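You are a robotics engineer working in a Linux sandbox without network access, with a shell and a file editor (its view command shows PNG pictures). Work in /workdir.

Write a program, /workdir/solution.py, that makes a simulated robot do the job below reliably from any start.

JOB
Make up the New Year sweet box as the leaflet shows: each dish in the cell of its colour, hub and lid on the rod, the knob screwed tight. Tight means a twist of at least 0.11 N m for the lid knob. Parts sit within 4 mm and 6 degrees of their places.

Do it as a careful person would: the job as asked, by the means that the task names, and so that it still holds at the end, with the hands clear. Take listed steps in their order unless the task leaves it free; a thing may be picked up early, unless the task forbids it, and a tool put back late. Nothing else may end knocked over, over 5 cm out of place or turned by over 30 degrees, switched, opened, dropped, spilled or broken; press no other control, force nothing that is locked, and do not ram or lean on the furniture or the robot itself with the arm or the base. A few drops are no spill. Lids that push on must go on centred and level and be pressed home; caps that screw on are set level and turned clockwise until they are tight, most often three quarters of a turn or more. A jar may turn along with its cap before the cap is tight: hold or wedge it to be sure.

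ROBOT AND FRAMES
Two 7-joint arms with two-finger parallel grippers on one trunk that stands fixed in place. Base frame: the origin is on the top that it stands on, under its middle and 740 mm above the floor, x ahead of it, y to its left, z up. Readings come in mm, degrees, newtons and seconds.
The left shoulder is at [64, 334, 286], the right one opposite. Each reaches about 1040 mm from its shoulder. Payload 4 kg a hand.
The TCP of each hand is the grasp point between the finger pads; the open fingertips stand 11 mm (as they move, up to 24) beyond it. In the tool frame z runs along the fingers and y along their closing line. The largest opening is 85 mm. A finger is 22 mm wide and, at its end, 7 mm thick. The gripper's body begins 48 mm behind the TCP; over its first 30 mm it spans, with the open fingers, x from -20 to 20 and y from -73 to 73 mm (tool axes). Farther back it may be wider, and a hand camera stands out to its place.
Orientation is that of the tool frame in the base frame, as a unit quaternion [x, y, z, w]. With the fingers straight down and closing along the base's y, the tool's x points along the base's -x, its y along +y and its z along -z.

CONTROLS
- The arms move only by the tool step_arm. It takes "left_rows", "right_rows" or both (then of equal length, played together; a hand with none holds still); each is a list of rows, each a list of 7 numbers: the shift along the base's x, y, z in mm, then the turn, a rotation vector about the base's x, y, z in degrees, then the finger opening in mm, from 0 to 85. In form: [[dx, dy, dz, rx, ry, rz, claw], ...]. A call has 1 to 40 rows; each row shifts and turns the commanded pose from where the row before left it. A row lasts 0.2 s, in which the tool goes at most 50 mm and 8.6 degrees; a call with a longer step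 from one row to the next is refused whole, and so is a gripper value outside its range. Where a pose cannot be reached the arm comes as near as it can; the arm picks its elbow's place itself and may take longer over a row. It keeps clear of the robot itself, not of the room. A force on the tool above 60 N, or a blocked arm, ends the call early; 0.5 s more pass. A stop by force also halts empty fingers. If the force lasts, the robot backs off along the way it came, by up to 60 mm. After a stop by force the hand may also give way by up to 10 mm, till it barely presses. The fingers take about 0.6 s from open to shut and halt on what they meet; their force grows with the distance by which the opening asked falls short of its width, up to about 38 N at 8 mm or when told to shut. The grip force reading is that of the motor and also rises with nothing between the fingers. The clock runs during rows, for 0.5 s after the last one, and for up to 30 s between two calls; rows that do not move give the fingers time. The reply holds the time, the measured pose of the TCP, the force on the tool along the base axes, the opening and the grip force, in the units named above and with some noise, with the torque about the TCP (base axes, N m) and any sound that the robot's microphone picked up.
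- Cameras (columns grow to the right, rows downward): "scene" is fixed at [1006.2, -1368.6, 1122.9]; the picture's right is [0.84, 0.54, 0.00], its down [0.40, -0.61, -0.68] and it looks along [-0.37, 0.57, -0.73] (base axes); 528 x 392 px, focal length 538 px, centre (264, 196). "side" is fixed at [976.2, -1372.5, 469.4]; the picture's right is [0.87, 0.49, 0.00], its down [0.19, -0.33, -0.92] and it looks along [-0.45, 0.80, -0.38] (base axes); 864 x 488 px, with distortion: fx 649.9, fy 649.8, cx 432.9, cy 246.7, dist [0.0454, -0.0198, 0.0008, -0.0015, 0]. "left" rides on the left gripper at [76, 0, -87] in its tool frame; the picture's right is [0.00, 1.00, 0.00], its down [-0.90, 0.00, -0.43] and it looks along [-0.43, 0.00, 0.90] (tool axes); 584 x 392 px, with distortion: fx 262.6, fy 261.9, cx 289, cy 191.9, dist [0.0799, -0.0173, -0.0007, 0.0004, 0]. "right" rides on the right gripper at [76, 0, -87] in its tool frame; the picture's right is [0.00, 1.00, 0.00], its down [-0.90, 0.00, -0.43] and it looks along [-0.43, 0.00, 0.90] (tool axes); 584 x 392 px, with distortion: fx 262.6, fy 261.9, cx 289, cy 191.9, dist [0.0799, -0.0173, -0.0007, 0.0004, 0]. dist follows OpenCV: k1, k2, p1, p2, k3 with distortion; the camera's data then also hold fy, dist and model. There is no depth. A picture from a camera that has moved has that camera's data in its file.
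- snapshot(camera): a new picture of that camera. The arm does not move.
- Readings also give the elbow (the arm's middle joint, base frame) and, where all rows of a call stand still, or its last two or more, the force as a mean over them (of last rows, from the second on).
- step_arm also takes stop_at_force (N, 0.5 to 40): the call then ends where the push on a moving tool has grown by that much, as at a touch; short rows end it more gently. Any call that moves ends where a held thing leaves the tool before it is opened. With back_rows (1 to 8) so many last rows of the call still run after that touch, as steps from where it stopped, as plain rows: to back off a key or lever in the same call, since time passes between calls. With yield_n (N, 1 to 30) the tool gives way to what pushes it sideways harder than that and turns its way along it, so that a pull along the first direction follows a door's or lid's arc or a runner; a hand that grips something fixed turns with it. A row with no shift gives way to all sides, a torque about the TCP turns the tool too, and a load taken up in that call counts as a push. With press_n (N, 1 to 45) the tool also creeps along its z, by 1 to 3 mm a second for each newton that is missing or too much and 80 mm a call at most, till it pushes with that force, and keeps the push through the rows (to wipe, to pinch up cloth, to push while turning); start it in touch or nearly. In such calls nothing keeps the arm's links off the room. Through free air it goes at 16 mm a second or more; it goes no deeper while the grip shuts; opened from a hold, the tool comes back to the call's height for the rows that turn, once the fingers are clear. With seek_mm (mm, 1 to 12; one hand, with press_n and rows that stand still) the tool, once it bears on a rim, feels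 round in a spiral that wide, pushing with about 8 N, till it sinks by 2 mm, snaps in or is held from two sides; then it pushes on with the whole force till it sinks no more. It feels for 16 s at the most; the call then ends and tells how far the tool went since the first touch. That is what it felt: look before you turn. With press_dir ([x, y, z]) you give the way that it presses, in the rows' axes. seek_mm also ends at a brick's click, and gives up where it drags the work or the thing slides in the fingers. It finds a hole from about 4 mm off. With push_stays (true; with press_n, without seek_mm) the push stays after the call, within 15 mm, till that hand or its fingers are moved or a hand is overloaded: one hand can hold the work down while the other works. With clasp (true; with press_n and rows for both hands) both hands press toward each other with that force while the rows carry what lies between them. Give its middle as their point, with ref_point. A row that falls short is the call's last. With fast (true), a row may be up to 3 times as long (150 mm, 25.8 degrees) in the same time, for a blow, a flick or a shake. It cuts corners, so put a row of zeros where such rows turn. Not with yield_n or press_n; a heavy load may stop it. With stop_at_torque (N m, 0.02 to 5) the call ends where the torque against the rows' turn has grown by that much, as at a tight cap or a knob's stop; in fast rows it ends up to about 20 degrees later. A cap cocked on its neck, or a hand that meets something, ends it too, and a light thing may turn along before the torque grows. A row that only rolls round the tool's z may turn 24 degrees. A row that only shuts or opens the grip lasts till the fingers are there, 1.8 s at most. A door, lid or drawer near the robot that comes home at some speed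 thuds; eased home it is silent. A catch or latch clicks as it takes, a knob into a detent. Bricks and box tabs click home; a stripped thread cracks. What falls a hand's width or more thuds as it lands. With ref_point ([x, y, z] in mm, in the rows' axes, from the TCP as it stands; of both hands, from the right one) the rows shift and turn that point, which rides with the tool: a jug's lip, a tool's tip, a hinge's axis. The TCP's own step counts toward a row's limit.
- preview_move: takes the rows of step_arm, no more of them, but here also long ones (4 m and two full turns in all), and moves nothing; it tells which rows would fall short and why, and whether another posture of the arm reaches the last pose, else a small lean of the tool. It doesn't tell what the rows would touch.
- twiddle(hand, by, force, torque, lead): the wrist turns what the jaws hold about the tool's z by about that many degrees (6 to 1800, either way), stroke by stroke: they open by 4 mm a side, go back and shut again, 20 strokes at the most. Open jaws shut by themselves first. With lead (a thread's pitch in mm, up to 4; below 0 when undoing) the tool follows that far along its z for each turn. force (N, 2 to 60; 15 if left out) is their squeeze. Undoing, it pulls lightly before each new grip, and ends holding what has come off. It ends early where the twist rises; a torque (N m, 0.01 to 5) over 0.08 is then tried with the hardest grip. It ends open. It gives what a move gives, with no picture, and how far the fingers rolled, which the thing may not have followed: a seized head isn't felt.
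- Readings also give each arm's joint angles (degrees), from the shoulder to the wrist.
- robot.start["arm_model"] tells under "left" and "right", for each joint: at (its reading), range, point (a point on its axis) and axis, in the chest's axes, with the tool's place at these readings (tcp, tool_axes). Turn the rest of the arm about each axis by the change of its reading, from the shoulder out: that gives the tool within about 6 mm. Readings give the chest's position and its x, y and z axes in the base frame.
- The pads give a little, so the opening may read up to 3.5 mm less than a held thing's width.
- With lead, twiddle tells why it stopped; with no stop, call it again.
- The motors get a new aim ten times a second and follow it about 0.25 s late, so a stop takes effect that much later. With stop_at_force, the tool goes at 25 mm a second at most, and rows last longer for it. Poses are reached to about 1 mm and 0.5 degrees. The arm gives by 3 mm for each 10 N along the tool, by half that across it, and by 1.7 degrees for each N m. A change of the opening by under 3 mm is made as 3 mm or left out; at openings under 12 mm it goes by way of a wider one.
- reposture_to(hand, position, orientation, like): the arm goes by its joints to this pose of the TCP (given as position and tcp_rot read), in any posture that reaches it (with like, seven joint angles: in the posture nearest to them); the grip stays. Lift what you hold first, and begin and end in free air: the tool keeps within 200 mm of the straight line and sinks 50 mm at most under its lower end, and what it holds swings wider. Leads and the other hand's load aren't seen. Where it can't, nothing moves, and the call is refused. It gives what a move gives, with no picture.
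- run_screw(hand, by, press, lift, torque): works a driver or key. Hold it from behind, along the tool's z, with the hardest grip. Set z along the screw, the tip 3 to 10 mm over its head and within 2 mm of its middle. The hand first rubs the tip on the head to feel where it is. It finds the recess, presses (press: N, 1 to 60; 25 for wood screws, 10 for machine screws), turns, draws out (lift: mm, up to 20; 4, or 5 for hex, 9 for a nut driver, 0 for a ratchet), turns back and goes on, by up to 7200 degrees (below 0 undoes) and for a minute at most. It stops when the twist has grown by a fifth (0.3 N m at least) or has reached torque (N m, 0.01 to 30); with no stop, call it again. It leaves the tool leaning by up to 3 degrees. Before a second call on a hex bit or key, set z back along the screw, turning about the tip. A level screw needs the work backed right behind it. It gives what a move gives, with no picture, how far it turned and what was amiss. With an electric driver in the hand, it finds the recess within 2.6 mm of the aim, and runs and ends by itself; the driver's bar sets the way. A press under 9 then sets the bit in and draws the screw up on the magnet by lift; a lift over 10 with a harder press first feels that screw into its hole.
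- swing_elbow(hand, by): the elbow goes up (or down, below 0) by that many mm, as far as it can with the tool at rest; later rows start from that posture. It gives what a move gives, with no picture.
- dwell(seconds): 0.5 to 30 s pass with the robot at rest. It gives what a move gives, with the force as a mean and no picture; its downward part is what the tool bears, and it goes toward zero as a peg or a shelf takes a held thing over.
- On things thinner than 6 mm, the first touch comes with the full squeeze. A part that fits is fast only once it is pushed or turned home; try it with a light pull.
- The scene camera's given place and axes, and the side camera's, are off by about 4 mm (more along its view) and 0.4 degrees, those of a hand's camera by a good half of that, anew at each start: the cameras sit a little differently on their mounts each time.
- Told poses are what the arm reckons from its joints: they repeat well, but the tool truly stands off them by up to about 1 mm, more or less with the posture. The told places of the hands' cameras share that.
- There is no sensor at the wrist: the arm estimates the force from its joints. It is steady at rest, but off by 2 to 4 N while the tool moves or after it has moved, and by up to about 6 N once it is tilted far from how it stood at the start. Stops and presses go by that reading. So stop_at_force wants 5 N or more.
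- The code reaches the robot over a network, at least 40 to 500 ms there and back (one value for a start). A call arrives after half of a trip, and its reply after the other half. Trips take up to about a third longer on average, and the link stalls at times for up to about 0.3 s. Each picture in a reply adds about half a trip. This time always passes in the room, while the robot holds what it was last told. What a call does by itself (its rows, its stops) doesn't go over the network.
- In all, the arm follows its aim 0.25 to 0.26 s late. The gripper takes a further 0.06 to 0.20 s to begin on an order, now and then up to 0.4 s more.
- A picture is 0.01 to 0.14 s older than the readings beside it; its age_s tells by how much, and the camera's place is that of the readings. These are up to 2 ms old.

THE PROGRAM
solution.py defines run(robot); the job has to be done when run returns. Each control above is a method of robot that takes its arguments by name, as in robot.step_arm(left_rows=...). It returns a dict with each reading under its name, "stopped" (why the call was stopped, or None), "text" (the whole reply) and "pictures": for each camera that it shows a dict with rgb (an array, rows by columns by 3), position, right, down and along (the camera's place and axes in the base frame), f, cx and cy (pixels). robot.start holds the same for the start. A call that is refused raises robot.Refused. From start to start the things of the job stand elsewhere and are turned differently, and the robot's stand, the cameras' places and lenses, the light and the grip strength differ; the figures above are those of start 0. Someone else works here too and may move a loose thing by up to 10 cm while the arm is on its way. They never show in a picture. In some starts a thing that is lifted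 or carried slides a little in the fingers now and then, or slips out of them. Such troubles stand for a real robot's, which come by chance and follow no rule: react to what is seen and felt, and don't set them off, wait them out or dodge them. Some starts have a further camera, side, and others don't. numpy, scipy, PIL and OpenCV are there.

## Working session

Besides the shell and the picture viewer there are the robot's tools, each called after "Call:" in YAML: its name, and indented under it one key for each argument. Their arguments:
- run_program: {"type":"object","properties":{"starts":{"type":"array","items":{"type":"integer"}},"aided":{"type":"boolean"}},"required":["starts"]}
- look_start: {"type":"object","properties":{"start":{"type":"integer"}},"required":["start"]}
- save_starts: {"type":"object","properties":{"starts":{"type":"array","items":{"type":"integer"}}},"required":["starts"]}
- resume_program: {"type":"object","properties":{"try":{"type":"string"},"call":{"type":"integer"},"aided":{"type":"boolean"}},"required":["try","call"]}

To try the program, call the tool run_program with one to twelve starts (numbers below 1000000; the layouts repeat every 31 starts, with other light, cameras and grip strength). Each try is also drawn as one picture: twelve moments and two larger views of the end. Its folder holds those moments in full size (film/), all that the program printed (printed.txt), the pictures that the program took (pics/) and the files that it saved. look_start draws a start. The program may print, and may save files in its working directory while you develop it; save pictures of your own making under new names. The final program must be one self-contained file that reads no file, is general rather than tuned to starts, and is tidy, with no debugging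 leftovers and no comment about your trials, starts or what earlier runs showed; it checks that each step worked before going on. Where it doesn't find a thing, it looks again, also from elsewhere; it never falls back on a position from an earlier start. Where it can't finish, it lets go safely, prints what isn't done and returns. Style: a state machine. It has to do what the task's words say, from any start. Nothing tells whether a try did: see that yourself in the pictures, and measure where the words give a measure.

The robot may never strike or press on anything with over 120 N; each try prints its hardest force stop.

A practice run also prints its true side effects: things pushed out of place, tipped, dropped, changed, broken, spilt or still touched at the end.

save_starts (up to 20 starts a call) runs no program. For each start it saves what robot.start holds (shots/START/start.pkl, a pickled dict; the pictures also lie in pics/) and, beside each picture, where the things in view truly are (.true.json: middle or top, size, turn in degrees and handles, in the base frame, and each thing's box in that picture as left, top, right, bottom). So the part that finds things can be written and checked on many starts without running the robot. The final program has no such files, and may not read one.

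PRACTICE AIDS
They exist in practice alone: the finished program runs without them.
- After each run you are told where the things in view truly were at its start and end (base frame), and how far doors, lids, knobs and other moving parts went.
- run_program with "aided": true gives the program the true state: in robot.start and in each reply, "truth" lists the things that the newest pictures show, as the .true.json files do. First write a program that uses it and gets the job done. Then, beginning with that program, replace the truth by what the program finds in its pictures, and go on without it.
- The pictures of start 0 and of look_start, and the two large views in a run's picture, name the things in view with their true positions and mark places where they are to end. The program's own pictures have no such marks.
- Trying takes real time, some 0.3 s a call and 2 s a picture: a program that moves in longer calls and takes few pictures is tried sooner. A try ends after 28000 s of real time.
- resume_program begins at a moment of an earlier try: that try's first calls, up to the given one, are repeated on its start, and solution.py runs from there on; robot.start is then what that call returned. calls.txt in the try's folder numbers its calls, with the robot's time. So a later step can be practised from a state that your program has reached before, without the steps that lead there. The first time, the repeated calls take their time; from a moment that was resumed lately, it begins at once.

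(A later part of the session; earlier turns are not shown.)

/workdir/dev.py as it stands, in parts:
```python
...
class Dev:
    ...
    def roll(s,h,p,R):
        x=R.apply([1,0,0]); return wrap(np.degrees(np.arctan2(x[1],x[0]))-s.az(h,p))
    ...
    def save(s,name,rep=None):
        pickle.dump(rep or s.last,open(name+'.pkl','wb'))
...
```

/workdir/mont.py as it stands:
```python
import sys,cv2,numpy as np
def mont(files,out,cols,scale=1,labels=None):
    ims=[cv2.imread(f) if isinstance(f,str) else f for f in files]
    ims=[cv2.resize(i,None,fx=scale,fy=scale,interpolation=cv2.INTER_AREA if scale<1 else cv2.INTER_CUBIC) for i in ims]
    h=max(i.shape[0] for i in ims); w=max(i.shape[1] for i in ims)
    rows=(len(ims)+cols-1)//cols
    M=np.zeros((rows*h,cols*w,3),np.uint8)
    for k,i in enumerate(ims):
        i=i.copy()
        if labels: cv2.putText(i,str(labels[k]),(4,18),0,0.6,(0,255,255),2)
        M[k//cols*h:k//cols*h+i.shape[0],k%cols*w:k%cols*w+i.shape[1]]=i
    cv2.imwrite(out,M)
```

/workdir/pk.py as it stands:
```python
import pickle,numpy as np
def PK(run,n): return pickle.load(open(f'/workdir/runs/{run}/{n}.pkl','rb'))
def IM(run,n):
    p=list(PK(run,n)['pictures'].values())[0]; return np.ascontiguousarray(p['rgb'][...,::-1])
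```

View /workdir/v/a.png

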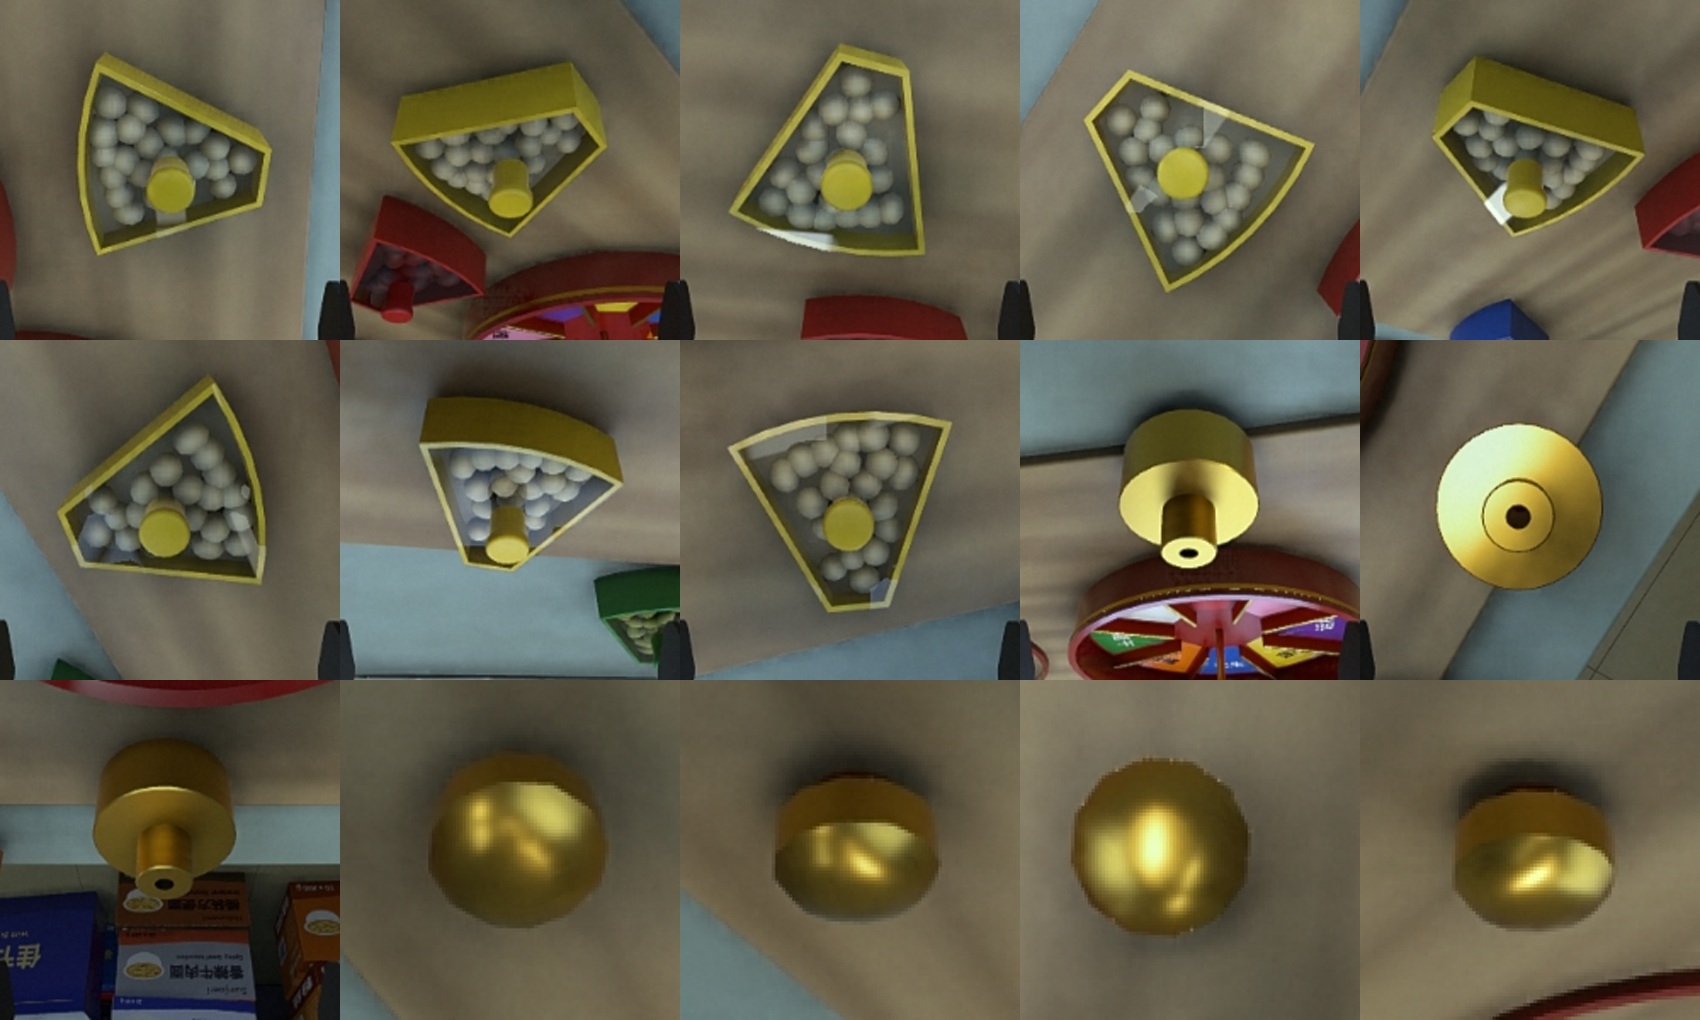

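View /workdir/v/b.png

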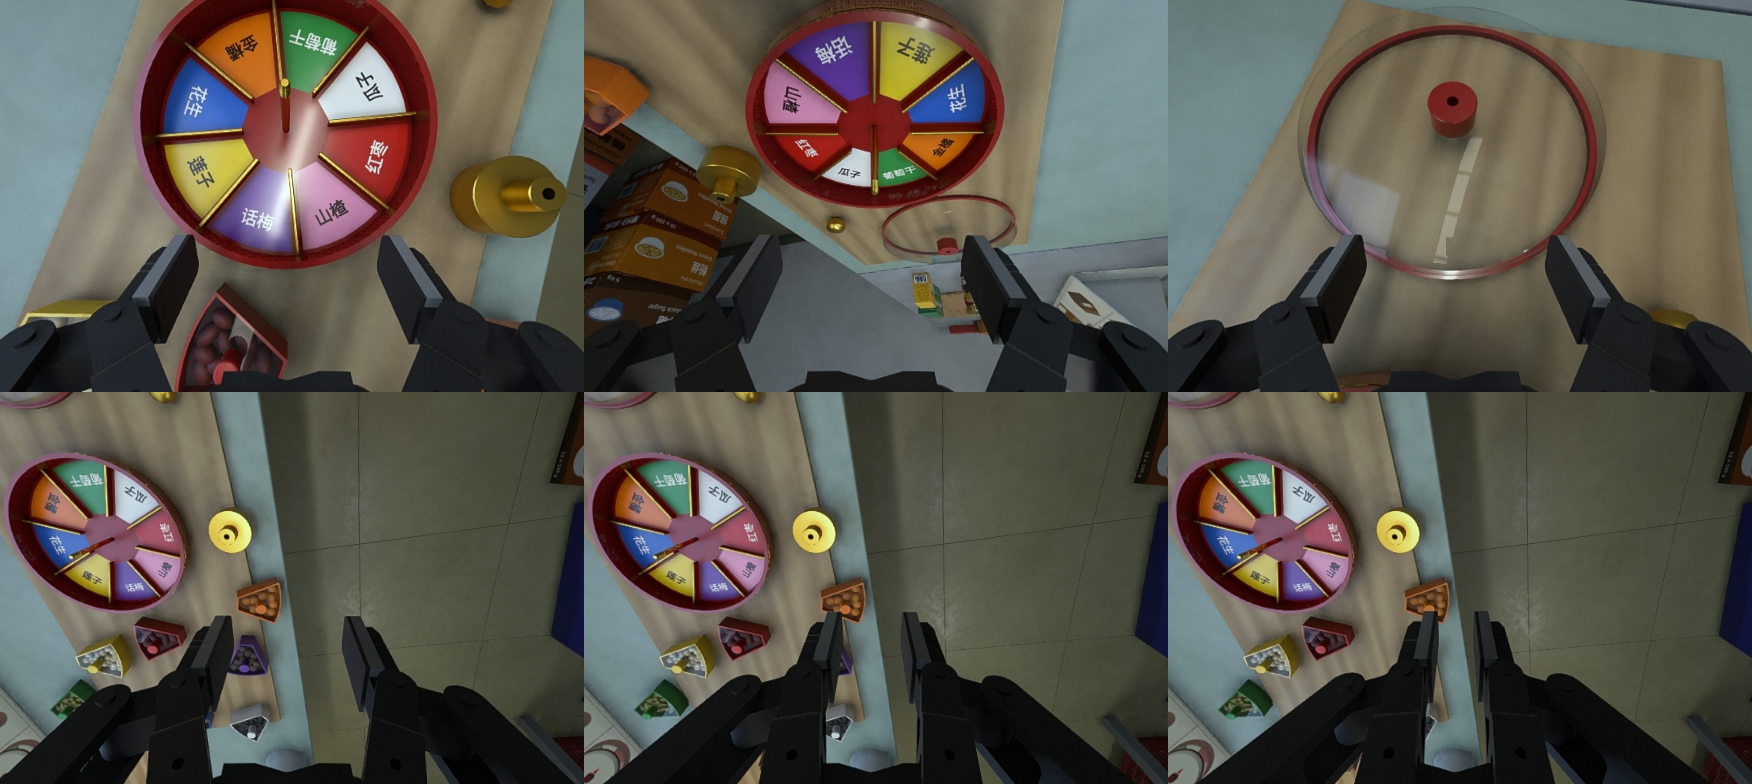

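```bash
cd /workdir; cat > geo.py <<'E'
"dev: measure dimensions by bundle adjustment"
import numpy as np, cv2, pickle
from scipy.spatial.transform import Rotation as Rot
from scipy.ndimage import map_coordinates
from pk import *
def H(p=(0,0,0),R=None):
    T=np.eye(4); T[:3,3]=p
    if R is not None: T[:3,:3]=R.as_matrix() if isinstance(R,Rot) else R
    return T
def D(x): return H(x[:3],Rot.from_rotvec(np.array(x[3:6],float),degrees=True))
def ap(T,P): return P@T[:3,:3].T+T[:3,3]
class V:
    def __init__(s,rep,h='right'):
        p=rep['pictures'][h]; s.p=p; s.rgb=p['rgb']; s.img=cv2.GaussianBlur(s.rgb.astype(np.float32),(0,0),0.6)
        s.cam=H(p['position'],Rot.from_matrix(np.c_[p['right'],p['down'],p['along']]))
        s.tool=H(rep[h+'_position'],Rot.from_quat(rep[h+'_tcp_rot']))
    def pix(s,C):
        p=s.p; x=C[:,0]/C[:,2]; y=C[:,1]/C[:,2]; k1,k2,p1,p2,k3=p['dist']; r=x*x+y*y; q=1+k1*r+k2*r*r
        return np.c_[p['cx']+p['f']*(x*q+2*p1*x*y+p2*(r+2*x*x)),p['cy']+p['fy']*(y*q+p1*(r+2*y*y)+2*p2*x*y)]
def arc(r,z,a0=0,a1=360,n=48,c=(0,0)):
    a=np.radians(a0+(a1-a0)*(np.arange(n)+.5)/n); return np.c_[c[0]+r*np.cos(a),c[1]+r*np.sin(a),0*a+z,-np.sin(a),np.cos(a),0*a]
def seg(a,b,n,m=0.1):
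    a=np.array(a,float);b=np.array(b,float);t=np.linspace(m,1-m,n)[:,None]; return np.c_[a+(b-a)*t,np.tile((b-a)/np.linalg.norm(b-a),(n,1))]
def rotz(E,a):
    R=Rot.from_euler('z',a,degrees=True).as_matrix(); return np.c_[E[:,:3]@R.T,E[:,3:]@R.T]
def sil(r,z0,z1,eye,c=(0,0),n=6):
    d=eye[:2]-c; L=np.linalg.norm(d); a=np.arctan2(d[1],d[0]); b=np.arccos(min(r/L,1))
    return np.vstack([seg([c[0]+r*np.cos(q),c[1]+r*np.sin(q),z0],[c[0]+r*np.cos(q),c[1]+r*np.sin(q),z1],n) for q in(a-b,a+b)])
def prism(poly,z0,z1):
    poly=np.array(poly,float); e=np.roll(poly,-1,0)-poly; n=np.c_[e[:,1],-e[:,0]]; n/=np.linalg.norm(n,axis=1)[:,None]
    return np.vstack([np.c_[n,0*n[:,0],(n*poly).sum(1)],[0,0,1,z1],[0,0,-1,-z0]])
def cyl(r,z0,z1,c=(0,0)): return prism(arc(r,0,n=32,c=c)[:,:2],z0,z1)
def hidden(P,eye,solids,eps=0.4):
    out=np.zeros(len(P),bool)
    for S in solids:
        a=S[:,3]-eps-S[:,:3]@eye; b=(P-eye)@S[:,:3].T
        with np.errstate(all='ignore'): t=a/b
        out|=np.where(b<0,t,0).max(1).clip(0)<np.where(b>=0,t,1).min(1).clip(None,1)
    return out
def measure(v,U,N,L,sig):
    s=np.arange(-L-1,L+1.01,.5); Tn=np.c_[-N[:,1],N[:,0]]; pr=0
    for k in(-1,0,1):
        Q=(U+k*Tn)[:,None]+s[None,:,None]*N[:,None]
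        pr=pr+cv2.remap(v.img,Q[...,0].astype(np.float32)-.5,Q[...,1].astype(np.float32)-.5,cv2.INTER_LINEAR)/3
    g=np.linalg.norm(pr[:,2:]-pr[:,:-2],axis=2); s=s[1:-1]
    pk=(g[:,1:-1]>=g[:,2:])&(g[:,1:-1]>g[:,:-2]); sc=np.sqrt(g[:,1:-1])*np.exp(-s[1:-1]**2/2/sig**2)*pk
    j=sc.argmax(1)+1; i=np.arange(len(U)); a,b,c=g[i,j-1],g[i,j],g[i,j+1]
    return s[j]+.25*(a-c)/np.minimum(a-2*b+c,-1e-3),np.where(sc.max(1)>0,b,0)
def ba(views,model,dims,pose,cam,free,sigs=(4,3,2,1.5,1,1,1,1),perview=True,out=None,gmask=True,crop=None):
    names=list(free); nv=len(views)
    x=np.r_[[dims[n] for n in names],np.zeros(6),cam,np.zeros(6*nv)]; nd=len(names)
    prior=np.r_[np.full(nd,20.),pose[1],pose[2],np.tile([.4,.4,.4,.05,.05,.05] if perview else [1e-3]*6,nv)]; x0=x.copy()
    def geo(x,k):
        d=dict(dims,**dict(zip(names,x[:nd]))); O=pose[0]@D(x[nd:nd+6]); C=views[k].cam@D(x[nd+6:nd+12])@D(x[nd+12+6*k:nd+18+6*k])
        M=np.linalg.inv(C)@O; eye=np.linalg.inv(M)[:3,3]; E,vis=model(d,eye); return M,E,vis
    for it,sig in enumerate(sigs):
        J=[];r=[];W=[];dbg=[]
        for k,v in enumerate(views):
            M,E,vis=geo(x,k); U=v.pix(ap(M,E[:,:3])); Tn=v.pix(ap(M,E[:,:3]+.1*E[:,3:]))-U; ln=np.linalg.norm(Tn,axis=1); Tn/=ln[:,None]; N=np.c_[-Tn[:,1],Tn[:,0]]
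            ok=vis()&(U[:,0]>8)&(U[:,0]<576)&(U[:,1]>8)&(U[:,1]<(228 if gmask else 380))&(ln>.02)
            s,g=measure(v,U,N,int(2.5*sig+1),sig); w=ok*np.clip(g/12,0,1)/(1+(s/(.5*sig))**2)
            Jk=np.zeros((len(U),len(x)))
            for j in list(range(nd+12))+list(range(nd+12+6*k,nd+18+6*k)):
                y=x.copy(); y[j]+=.01; M2,E2,_=geo(y,k); Jk[:,j]=((v.pix(ap(M2,E2[:,:3]))-U)*N).sum(1)/.01
            J.append(Jk);r.append(s);W.append(w); dbg.append((U[ok],(U+N*s[:,None])[ok],s[ok]))
        J=np.vstack(J);r=np.concatenate(r);W=np.concatenate(W)/.5**2
        A=J.T@(J*W[:,None])+np.diag(prior**-2.); x=x+np.linalg.solve(A,J.T@(W*r)-(x-x0)/prior**2)
    sd=np.sqrt(np.diag(np.linalg.inv(A)))
    print({n:(round(float(a),2),round(float(b),2)) for n,a,b in zip(names,x,sd)}); O=pose[0]@D(x[nd:nd+6])
    print('obj',O[:3,3].round(2),Rot.from_matrix(O[:3,:3]).as_euler('ZYX',degrees=True).round(2),'cam',x[nd+6:nd+12].round(2),'rms',np.sqrt((W*r*r).sum()/W.sum()).round(2))
    print('perview',x[nd+12:].reshape(-1,6)[:,:3].round(1).tolist())
    if out:
        from mont import mont
        ims=[]
        for v,(U,Q,s) in list(zip(views,dbg))[:6]:
            c=np.median(U,0).astype(int); hw=crop or 150; z=300/hw
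            im=cv2.warpAffine(v.rgb[...,::-1],np.array([[z,0,300-z*(c[0]-.5)],[0,z,300-z*(c[1]-.5)]]),(600,600),flags=cv2.INTER_CUBIC)
            for u,e in zip(U,s): cv2.circle(im,tuple(((u-c)*z+300).round().astype(int)),1,(0,255,0) if abs(e)<.7 else (255,0,255),-1)
            ims.append(im)
        mont(ims,out,3,0.9)
    return dict(dims,**dict(zip(names,x[:nd]))),O,x[nd+6:nd+12]
E
cat > g1.py <<'E'
from geo import *
R='006_start1'
views=[V(PK(R,f'tray{i}')) for i in range(10)]
for v in views[:4]: print((np.linalg.inv(v.tool)@v.cam)[:3].round(3).ravel().tolist())
def tray(d,eye):
    t=np.tan(np.radians(22.5)); o=d['side']/np.sin(np.radians(22.5)); zf=d['zf']
    ri=d['pi']; ro=d['po']; yi=(ri-o)*t
    cell=[seg([ri,-yi,zf],[ri,yi,zf],4,.2),arc(ro,zf,-18,18,10)]
    for sg in(-1,1): cell.append(seg([ri,sg*yi,zf],[88,sg*(88-o)*t,zf],8))
    for sg in(-1,1): cell.append(rotz(seg([d['d0'],sg*d['dw'],d['dz']],[d['d1'],sg*d['dw'],d['dz']],8),22.5))
    cell=np.vstack(cell)
    E=np.vstack([rotz(cell,45*k) for k in range(8)]+[arc(d['ro'],d['zr'],n=80),arc(d['ri'],d['zr'],n=80),sil(d['rr'],50,80,eye)])
    def vis():
        P=E[:,:3]; div=prism([[d['d0'],-d['dw']],[d['d1'],-d['dw']],[d['d1'],d['dw']],[d['d0'],d['dw']]],0,d['dz'])
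        S=[np.c_[div[:,:3]@Rot.from_euler('z',22.5+45*k,degrees=True).as_matrix().T,div[:,3]] for k in range(8)]
        Q=P+(eye-P)*((d['zr']-P[:,2])/(eye[2]-P[:,2]))[:,None]
        return ~hidden(P,eye,S,-.0+.3)&~((P[:,2]<d['zr']-1)&(np.hypot(Q[:,0],Q[:,1])>d['ri']-1))
    return E,vis
dims=dict(side=4,zf=4,pi=33,po=97,d0=36,d1=100,dw=1.3,dz=16,ro=107,ri=102,zr=32,rr=3)
pose=(H([577,-605,8],Rot.from_euler('z',0,degrees=True)),[3,3,1e-3,1e-3,1e-3,2],[3,3,3,.5,.5,.5])
d,O,cam=ba(views,tray,dims,pose,np.zeros(6),['side','zf','pi','po','dw','dz','ro','ri','zr','rr'],out='v/a.png',sigs=(4,4,3,3,2,2,1.5,1,1,1))
E
python3 g1.py
```

```text
[0.0, -0.903, -0.43, 74.717, 1.0, 0.001, -0.001, -0.232, 0.001, -0.43, 0.903, -87.65]
[-0.001, -0.903, -0.43, 74.841, 1.0, -0.0, -0.001, -0.226, 0.001, -0.43, 0.903, -87.328]
[0.0, -0.903, -0.43, 74.739, 1.0, 0.001, -0.001, -0.086, 0.002, -0.43, 0.903, -87.456]
[-0.001, -0.903, -0.43, 74.845, 1.0, -0.001, -0.001, -0.208, 0.001, -0.43, 0.903, -87.476]
{'side': (1.12, 0.02), 'zf': (6.66, 0.61), 'pi': (34.8, 0.16), 'po': (98.53, 0.44), 'dw': (0.01, 0.02), 'dz': (15.06, 0.61), 'ro': (106.58, 0.47), 'ri': (101.47, 0.45), 'zr': (33.93, 0.62), 'rr': (2.9, 0.04)}
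obj [ 576.95 -605.19    8.  ] [0.06 0.   0.  ] cam [ 0.47  1.17 -1.5   0.74  0.12 -0.29] rms 0.35
perview [[-0.0, 0.0, 0.0], [0.1, -0.3, -0.3], [-0.1, 0.4, 0.3], [-0.1, 0.0, -0.2], [0.1, -0.2, -0.1], [0.0, -0.2, -0.0], [-0.1, 0.7, 0.1], [-0.2, -0.4, -0.2], [0.2, -0.1, 0.2], [0.1, 0.1, 0.2]]
```

View /workdir/v/a.png

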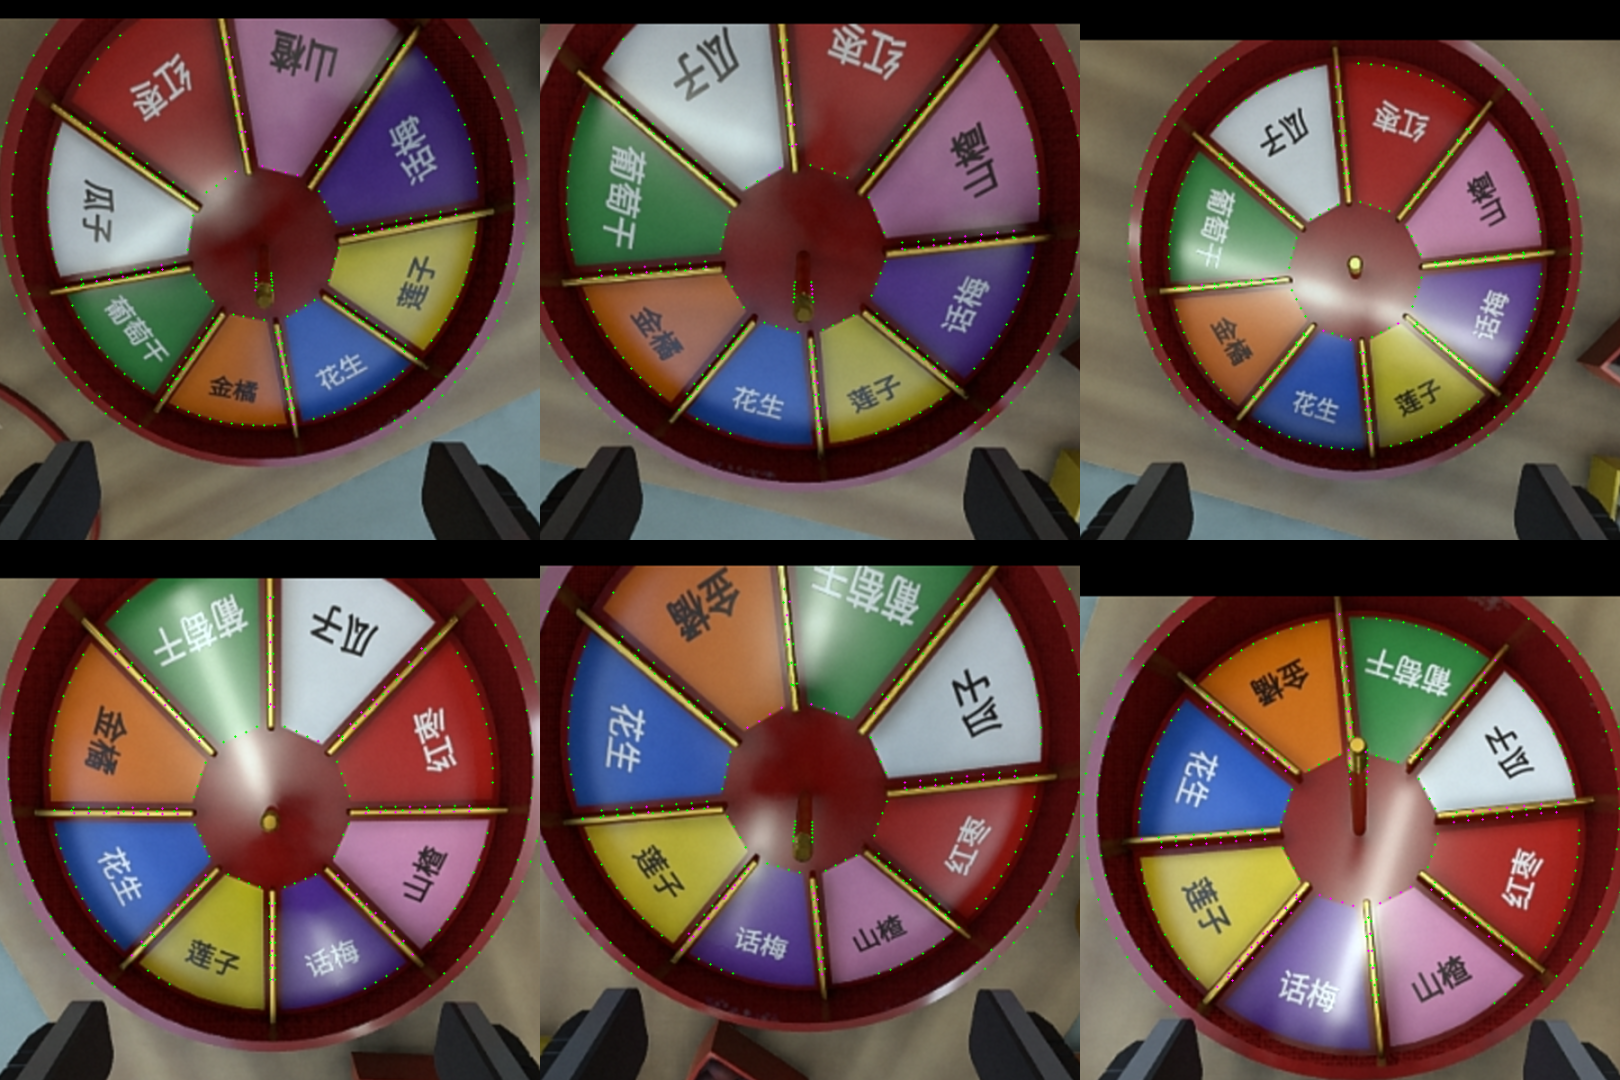

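```bash
cd /workdir; cat > g2.py <<'E'
from geo import *
exec(open('g1.py').read().split("dims=dict")[0].replace("for v in views[:4]: print","if 0: print"))
dims=dict(side=3.5,zf=6.5,pi=35,po=99,d0=38,d1=100,dw=1.2,dz=16,ro=107,ri=102,zr=34,rr=3)
pose=(H([577,-605,8],Rot.from_euler('z',0,degrees=True)),[3,3,1e-3,1e-3,1e-3,2],[3,3,3,.5,.5,.5])
d,O,cam=ba(views,tray,dims,pose,[.47,1.17,-1.5,.74,.12,-.29],['side','zf','pi','po','dw','dz','ri','zr','rr'],sigs=(1.5,1.5,1,1,.8,.8,.8,.8,.7,.7),out='v/c.png',crop=60)
np.save('cam6.npy',cam)
fix=[1e-3]*6
def dish(d,eye):
    t=np.tan(np.radians(22.5)); s=np.sin(np.radians(22.5)); h=d['h']
    def outline(ri,ro,side,z,vert=False):
        o=side/s; yi=(ri-o)*t; a=np.radians(22.5)-np.arcsin(side/ro); xo,yo=ro*np.cos(a),ro*np.sin(a)
        poly=np.vstack([[[ri,yi],[ri,-yi]],np.c_[ro*np.cos(np.linspace(-a,a,9)),ro*np.sin(np.linspace(-a,a,9))]])
        E=[seg([ri,-yi,z],[ri,yi,z],5,.2),arc(ro,z,-np.degrees(a)+2,np.degrees(a)-2,14),seg([ri,yi,z],[xo,yo,z],14),seg([ri,-yi,z],[xo,-yo,z],14)]
        if vert: E+=[seg([x,y,0],[x,y,h],4,.2) for x,y in((ri,yi),(ri,-yi),(xo,yo),(xo,-yo))]
        return np.vstack(E),poly
    A,poly=outline(d['ri'],d['ro'],d['side'],h,True); w=d['w']
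    B,_=outline(d['ri']+w,d['ro']-w,d['side']+w,h); C,_=outline(d['ri'],d['ro'],d['side'],0)
    c=np.array([d['sx'],0])
    E=np.vstack([A,B,C,arc(d['sr'],d['sz'],n=20,c=c),sil(d['sr2'],h+2,d['sz']-3,eye,c,4)])
    E[:,0]-=65
    return E,lambda:~hidden(E[:,:3]+[65,0,0],eye+[65,0,0],[prism(poly,0,h),cyl(d['sr2'],h,d['sz'],c)])
def dish_(d,eye):
    E,vis=dish(d,eye); return E,vis
import geo
_sil=sil
def sil(r,z0,z1,eye,c=(0,0),n=6): return _sil(r,z0,z1,eye+[65,0,0],c,n)
vs=[V(PK(R,f'dish{i}')) for i in range(8)]
d,O,_=ba(vs,dish,dict(ri=32,ro=99,side=3,h=28,w=2,sx=68,sr=8,sr2=7.5,sz=47),(H([504,-405,8],Rot.from_euler('z',-143,degrees=True)),[3,3,1e-3,1e-3,1e-3,2],fix),cam,['ri','side','h','w','sx','sr','sr2','sz'],out='v/a.png',crop=75,sigs=(4,3,3,2,2,1.5,1,1,1,1))
sil=_sil
def hub(d,eye):
    E=np.vstack([arc(d['R'],0),arc(d['R'],d['h']),arc(d['r'],d['h'],n=20),arc(d['r'],d['H'],n=24),arc(d['b'],d['H'],n=12),sil(d['R'],0,d['h'],eye),sil(d['r'],d['h'],d['H'],eye)])
    return E,lambda:~hidden(E[:,:3],eye,[cyl(d['R'],0,d['h']),cyl(d['r'],d['h'],d['H'])])
vs=[V(PK(R,f'hub{i}')) for i in range(6)]
d,O,_=ba(vs,hub,dict(R=29,h=28,r=11,H=49,b=3.7),(H([452,-722,8]),[3,3,1e-3,1e-3,1e-3,1e-3],fix),cam,['R','h','r','H','b'],out='v/b.png',crop=75)
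def lid(d,eye):
    E=np.vstack([arc(d['R'],0,n=80),arc(d['R'],d['h'],n=80),arc(d['Ri'],d['h'],n=80),arc(d['Ri'],0,n=80),arc(d['r'],d['z0'],n=30),arc(d['r'],d['H'],n=30),arc(d['b'],d['H'],n=12),sil(d['r'],d['z0'],d['H'],eye)])
    def vis():
        ok=~hidden(E[:,:3],eye,[cyl(d['r'],d['z0'],d['H'])]); f=((eye[:2]-E[:,:2])*E[:,:2]).sum(1)>0
        ok[:80]&=f[:80]; ok[240:320]&=~f[240:320]; return ok
    return E,vis
vs=[V(PK(R,f'lid{i}')) for i in (3,4,5,0,1,2)]
d,O,_=ba(vs,lid,dict(R=107,Ri=103,h=4,r=15,z0=22,H=40,b=3.7),(H([776,-776,8]),[3,3,1e-3,1e-3,1e-3,1e-3],fix),cam,['R','Ri','h','r','z0','H','b'],out='v/d.png',crop=160)
E
python3 g2.py; python3 -c "
from mont import *
a=cv2.imread('v/a.png');b=cv2.imread('v/b.png');c=cv2.imread('v/c.png');d=cv2.imread('v/d.png')
mont([a[:540,:540],a[:540,540:1080],b[:540,540:1080],c[540:,:540],d[:540,540:1080],d[540:,540:1080]],'v/e.png',3)"
```

```text
{'side': (4.51, 0.01), 'zf': (6.27, 0.6), 'pi': (34.97, 0.03), 'po': (98.98, 0.04), 'dw': (0.99, 0.01), 'dz': (15.72, 0.6), 'ri': (101.9, 0.02), 'zr': (33.76, 0.6), 'rr': (2.99, 0.04)}
obj [ 576.94 -605.1     8.  ] [-0.06  0.   -0.  ] cam [ 0.49 -2.49 -3.08 -0.07  0.09 -0.19] rms 0.17
perview [[-0.1, -0.1, 0.1], [0.1, 0.0, -0.0], [-0.0, 0.0, 0.1], [-0.0, -0.0, -0.1], [0.1, 0.1, 0.0], [0.1, -0.1, -0.0], [-0.1, 0.0, -0.1], [-0.1, -0.1, -0.1], [0.1, -0.1, 0.2], [0.0, 0.1, -0.1]]
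{'ri': (33.75, 0.09), 'side': (4.1, 0.05), 'h': (29.47, 0.11), 'w': (0.02, 0.02), 'sx': (66.47, 0.06), 'sr': (7.64, 0.03), 'sr2': (7.13, 0.06), 'sz': (47.24, 0.13)}
obj [ 504.45 -405.09    8.  ] [-143.15    0.     -0.  ] cam [ 0.49 -2.49 -3.08 -0.07  0.09 -0.19] rms 0.29
perview [[0.2, 0.1, 1.2], [-0.5, 0.8, -1.5], [-0.1, 1.1, -1.4], [0.3, -0.1, 0.8], [0.9, 1.0, -1.1], [0.2, 0.1, 1.0], [0.0, 0.3, 0.7], [-0.0, -0.1, 1.0]]
{'R': (28.47, 0.04), 'h': (27.99, 0.14), 'r': (10.77, 0.03), 'H': (49.54, 0.13), 'b': (3.59, 0.04)}
obj [ 451.87 -721.67    8.  ] [-0.  0. -0.] cam [ 0.49 -2.49 -3.08 -0.07  0.09 -0.19] rms 0.34
perview [[0.4, 0.2, -0.1], [0.2, -0.1, 0.2], [0.1, 0.2, -0.3], [0.2, 0.0, -0.7], [-0.0, 0.1, 0.5], [0.4, -0.1, 0.4]]
{'R': (106.82, 0.11), 'Ri': (101.74, 0.1), 'h': (4.87, 0.05), 'r': (15.65, 0.04), 'z0': (22.27, 0.09), 'H': (39.62, 0.07), 'b': (3.45, 0.07)}
obj [ 776.11 -776.01    8.  ] [-0. -0.  0.] cam [ 0.49 -2.49 -3.08 -0.07  0.09 -0.19] rms 0.22
perview [[0.2, 0.1, -0.2], [-0.1, 0.1, -0.0], [0.3, 0.0, -0.2], [0.1, -0.1, 0.2], [0.1, 0.2, 0.2], [0.1, 0.0, 0.1]]
```

View /workdir/v/e.png

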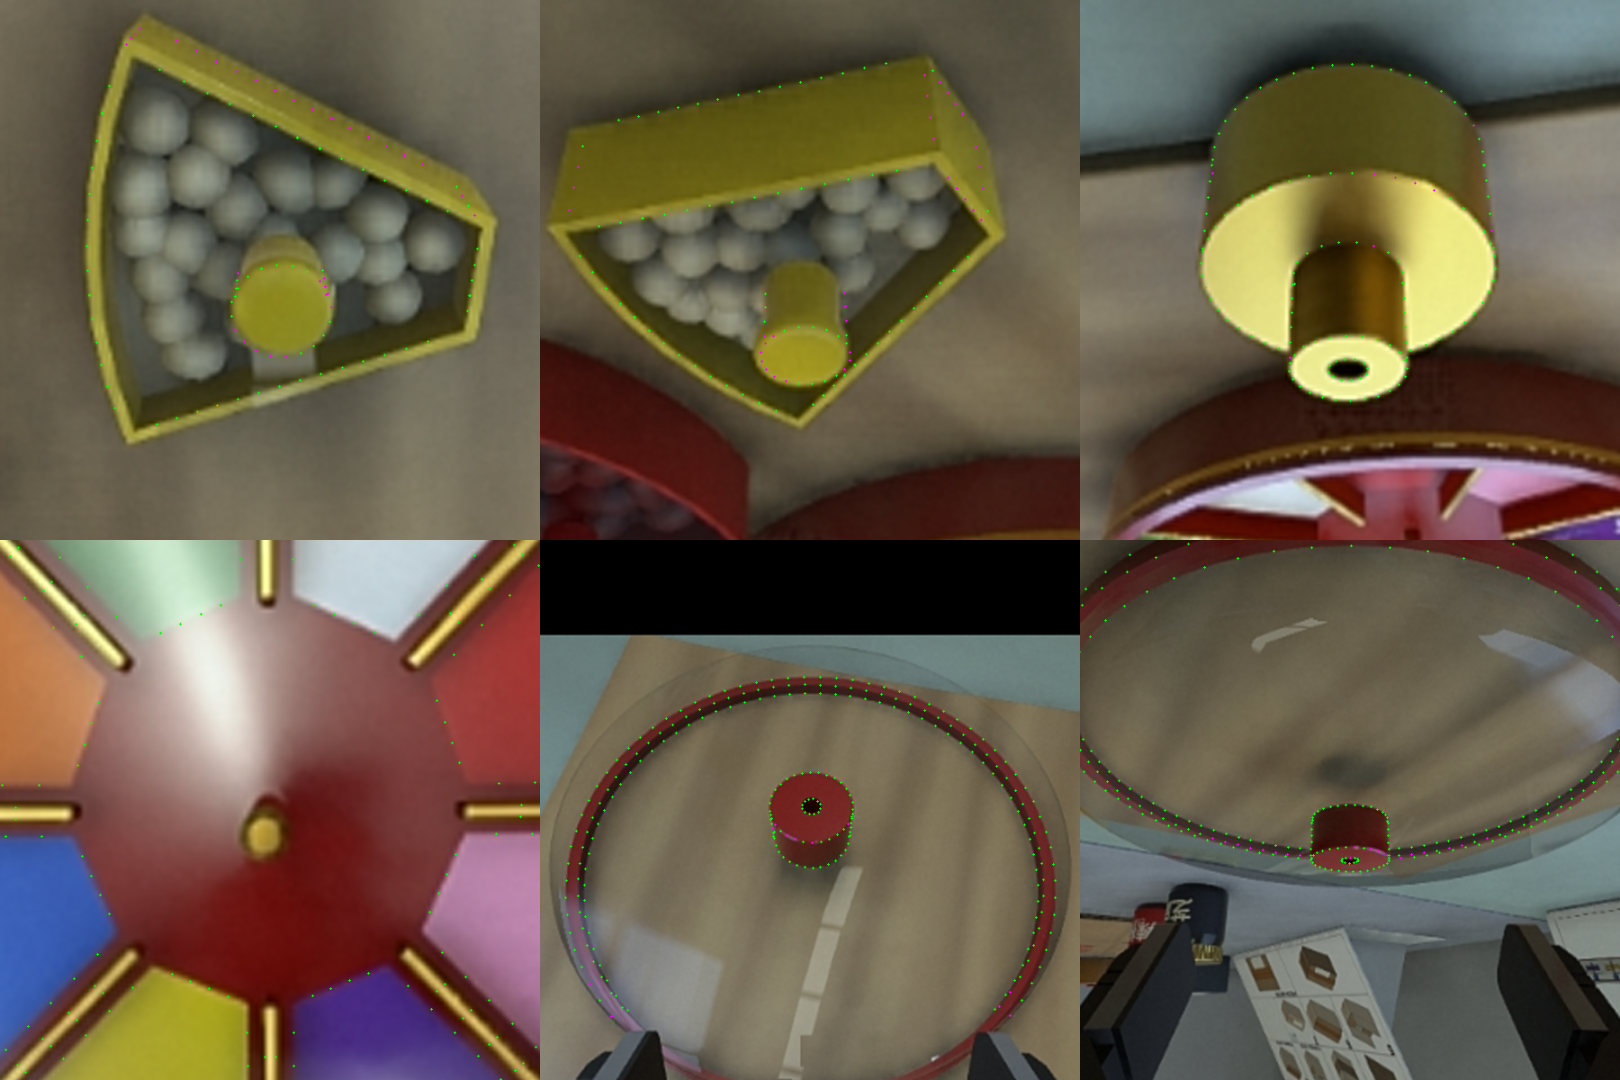

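```bash
cd /workdir; cat > g3.py <<'E'
from geo import *
R='006_start1'; cam=np.load('cam6.npy'); fix=[1e-3]*6
src=open('g2.py').read(); exec(src[src.index('def dish(d'):src.index("vs=[V(PK(R,f'dish")])
vs=[V(PK(R,f'dish{i}')) for i in range(8)]
d,O,_=ba(vs,dish,dict(ri=32,ro=100,side=2.3,h=29.5,w=2,sx=66.5,sr=8,sr2=7.3,sz=47),(H([504.45,-405.09,8],Rot.from_euler('z',-143.15,degrees=True)),[3,3,1e-3,1e-3,1e-3,2],fix),cam,['ri','side','h','w','sx','sr','sr2','sz'],out='v/a.png',crop=75,sigs=(1.3,1.2,1,1,1,.8,.8,.8))
sil=_sil
def knob(d,eye):
    # silhouette of an ellipsoidal dome on a cylinder
    E=[arc(d['R'],d['z0'],n=24),arc(d['R'],d['z1'],n=24),sil(d['R'],d['z0'],d['z1'],eye,n=4),arc(d['r'],0,n=24)]
    S=np.array([d['R'],d['R'],d['H']-d['z1']]); e=(eye-[0,0,d['z1']])/S; L=np.linalg.norm(e); u=np.cross(e,[0,0,1]); u/=np.linalg.norm(u); w=np.cross(u,e/L)
    a=np.linspace(0,np.pi,20)[:,None]; q=np.sqrt(1-1/L**2)
    P=(e/L**2+q*(u*np.cos(a)+w*np.sin(a)))*S+[0,0,d['z1']]; T=(-u*np.sin(a)+w*np.cos(a))*S; T/=np.linalg.norm(T,axis=1)[:,None]
    E=np.vstack(E+[np.c_[P,T]])
    def vis():
        ok=~hidden(E[:,:3],eye,[cyl(d['R'],d['z0'],d['z1']),cyl(d['r'],0,d['z0']+1)]); ok[24:48]&=((eye[:2]-E[24:48,:2])*E[24:48,:2]).sum(1)>0; return ok
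    return E,vis
vs=[V(PK(R,f'knob{i}')) for i in range(5)]
d,O,_=ba(vs,knob,dict(R=14.7,z0=3,z1=15,r=11,H=22),(H([596,-810,8]),[3,3,1e-3,1e-3,1e-3,1e-3],fix),cam,['R','z0','z1','r','H'],out='v/b.png',crop=40,sigs=(3,2,2,1.5,1.5,1,1))
E
python3 g3.py; python3 -c "
from mont import *
a=cv2.imread('v/a.png');b=cv2.imread('v/b.png')
import json
ims=[a[:540,:540],a[:540,540:1080],b[:540,540:1080],b[540:,540:1080]]
for s in (8,29):
    t=[t for t in json.load(open(f'shots/{s}/pics/000_side.true.json'))['things'] if t['name']=='lid knob'][0]; print(t)
    x,y=(t['box'][0]+t['box'][2])//2,(t['box'][1]+t['box'][3])//2
    ims.append(cv2.resize(cv2.imread(f'shots/{s}/pics/000_side.png')[y-45:y+45,x-45:x+45],(540,540),interpolation=cv2.INTER_CUBIC))
mont(ims,'v/e.png',3,0.8)"
```

```text
{'ri': (30.89, 0.08), 'side': (1.46, 0.05), 'h': (26.6, 0.1), 'w': (2.25, 0.02), 'sx': (66.33, 0.06), 'sr': (7.78, 0.03), 'sr2': (7.41, 0.06), 'sz': (44.18, 0.11)}
obj [ 504.5 -404.9    8. ] [-143.14   -0.      0.  ] cam [ 0.49 -2.49 -3.08 -0.07  0.09 -0.19] rms 0.18
perview [[0.2, -0.8, 0.2], [0.2, -1.5, -0.8], [0.0, -0.7, 0.2], [0.2, -0.2, 0.3], [0.1, -1.3, -0.6], [0.2, -0.7, 0.1], [0.1, -1.6, -0.8], [0.1, -0.6, 0.3]]
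{'R': (14.52, 0.04), 'z0': (7.11, 0.3), 'z1': (16.06, 0.28), 'r': (7.9, 0.29), 'H': (22.48, 0.33)}
obj [ 595.91 -809.28    8.  ] [-0.  0.  0.] cam [ 0.49 -2.49 -3.08 -0.07  0.09 -0.19] rms 0.27
perview [[0.1, 0.3, -0.2], [0.0, 0.2, -0.1], [-0.1, -0.0, 0.1], [0.2, 0.1, 0.3], [0.1, 0.3, 0.0]]
{'name': 'lid knob', 'centre': [379.0, -692.0, 13.0], 'size': [30.0, 30.0, 22.0], 'yaw': -4.0, 'tilt': 49, 'foot_top_z': [-9.0, 35.0], 'box': [265, 333, 286, 353]}
{'name': 'lid knob', 'centre': [422.0, -719.0, 13.0], 'size': [30.0, 30.0, 22.0], 'yaw': 125.0, 'tilt': 53, 'foot_top_z': [-9.0, 36.0], 'box': [350, 314, 364, 329]}
```

View /workdir/v/e.png

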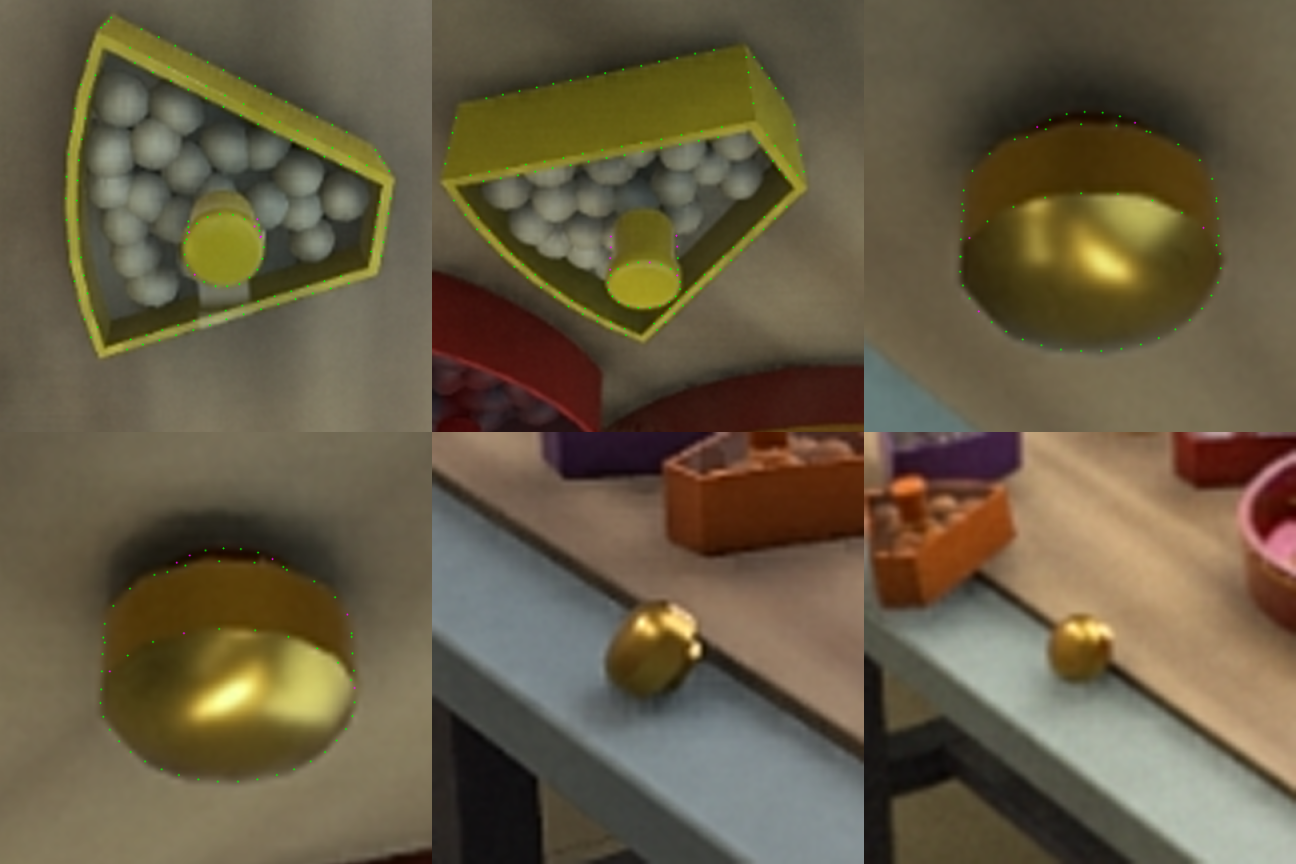

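```bash
cd /workdir; cat > g4.py <<'E'
from geo import *
R='006_start1'; cam=np.load('cam6.npy'); fix=[1e-3]*6
src=open('g2.py').read(); exec(src[src.index('def dish(d'):src.index("vs=[V(PK(R,f'dish")].replace("np.radians(22.5)","np.radians(d['a'])"))
vs=[V(PK(R,f'dish{i}')) for i in range(8)]
for z,fr in((1e-3,['a']),(3,['a']),(3,[])):
  d,O,_=ba(vs,dish,dict(a=22.5,ri=32,ro=100,side=2.3,h=29.5,w=2,sx=66.5,sr=8,sr2=7.3,sz=47),(H([504.45,-405.09,8],Rot.from_euler('z',-143.15,degrees=True)),[3,3,z,1e-3,1e-3,2],fix),cam,['ri','side','h','w','sx','sr','sr2','sz']+fr,out='v/a.png',crop=75,sigs=(1.3,1.2,1,1,1,.8,.8,.8)+(.8,)*8)
E
python3 g4.py
```

```text
{'ri': (30.89, 0.08), 'side': (1.49, 0.07), 'h': (26.59, 0.1), 'w': (2.25, 0.02), 'sx': (66.33, 0.06), 'sr': (7.78, 0.03), 'sr2': (7.38, 0.07), 'sz': (44.17, 0.11), 'a': (22.53, 0.05)}
obj [ 504.5  -404.91    8.  ] [-143.14   -0.      0.  ] cam [ 0.49 -2.49 -3.08 -0.07  0.09 -0.19] rms 0.18
perview [[0.2, -0.8, 0.2], [0.2, -1.5, -0.8], [0.0, -0.7, 0.2], [0.2, -0.2, 0.3], [0.1, -1.3, -0.6], [0.2, -0.7, 0.1], [0.1, -1.6, -0.8], [0.1, -0.6, 0.3]]
{'ri': (31.78, 0.13), 'side': (1.94, 0.09), 'h': (25.92, 0.11), 'w': (2.23, 0.02), 'sx': (66.78, 0.08), 'sr': (7.69, 0.03), 'sr2': (7.34, 0.06), 'sz': (43.27, 0.14), 'a': (22.51, 0.05)}
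obj [ 504.92 -404.61   11.08] [-143.15   -0.      0.  ] cam [ 0.49 -2.49 -3.08 -0.07  0.09 -0.19] rms 0.17
perview [[0.3, -0.0, 0.2], [0.3, -0.1, -0.1], [0.1, -0.0, 0.1], [0.1, -0.0, -0.0], [0.1, 0.2, 0.1], [0.2, 0.1, -0.0], [0.1, -0.0, -0.1], [0.1, -0.1, -0.0]]
{'ri': (31.78, 0.13), 'side': (1.92, 0.07), 'h': (25.92, 0.11), 'w': (2.23, 0.02), 'sx': (66.78, 0.08), 'sr': (7.69, 0.03), 'sr2': (7.34, 0.07), 'sz': (43.26, 0.14)}
obj [ 504.92 -404.61   11.09] [-143.14   -0.      0.  ] cam [ 0.49 -2.49 -3.08 -0.07  0.09 -0.19] rms 0.17
perview [[0.3, -0.0, 0.2], [0.3, -0.1, -0.1], [0.1, -0.0, 0.1], [0.1, -0.0, -0.0], [0.1, 0.2, 0.1], [0.2, 0.1, -0.0], [0.1, -0.0, -0.1], [0.1, -0.1, 0.0]]
```

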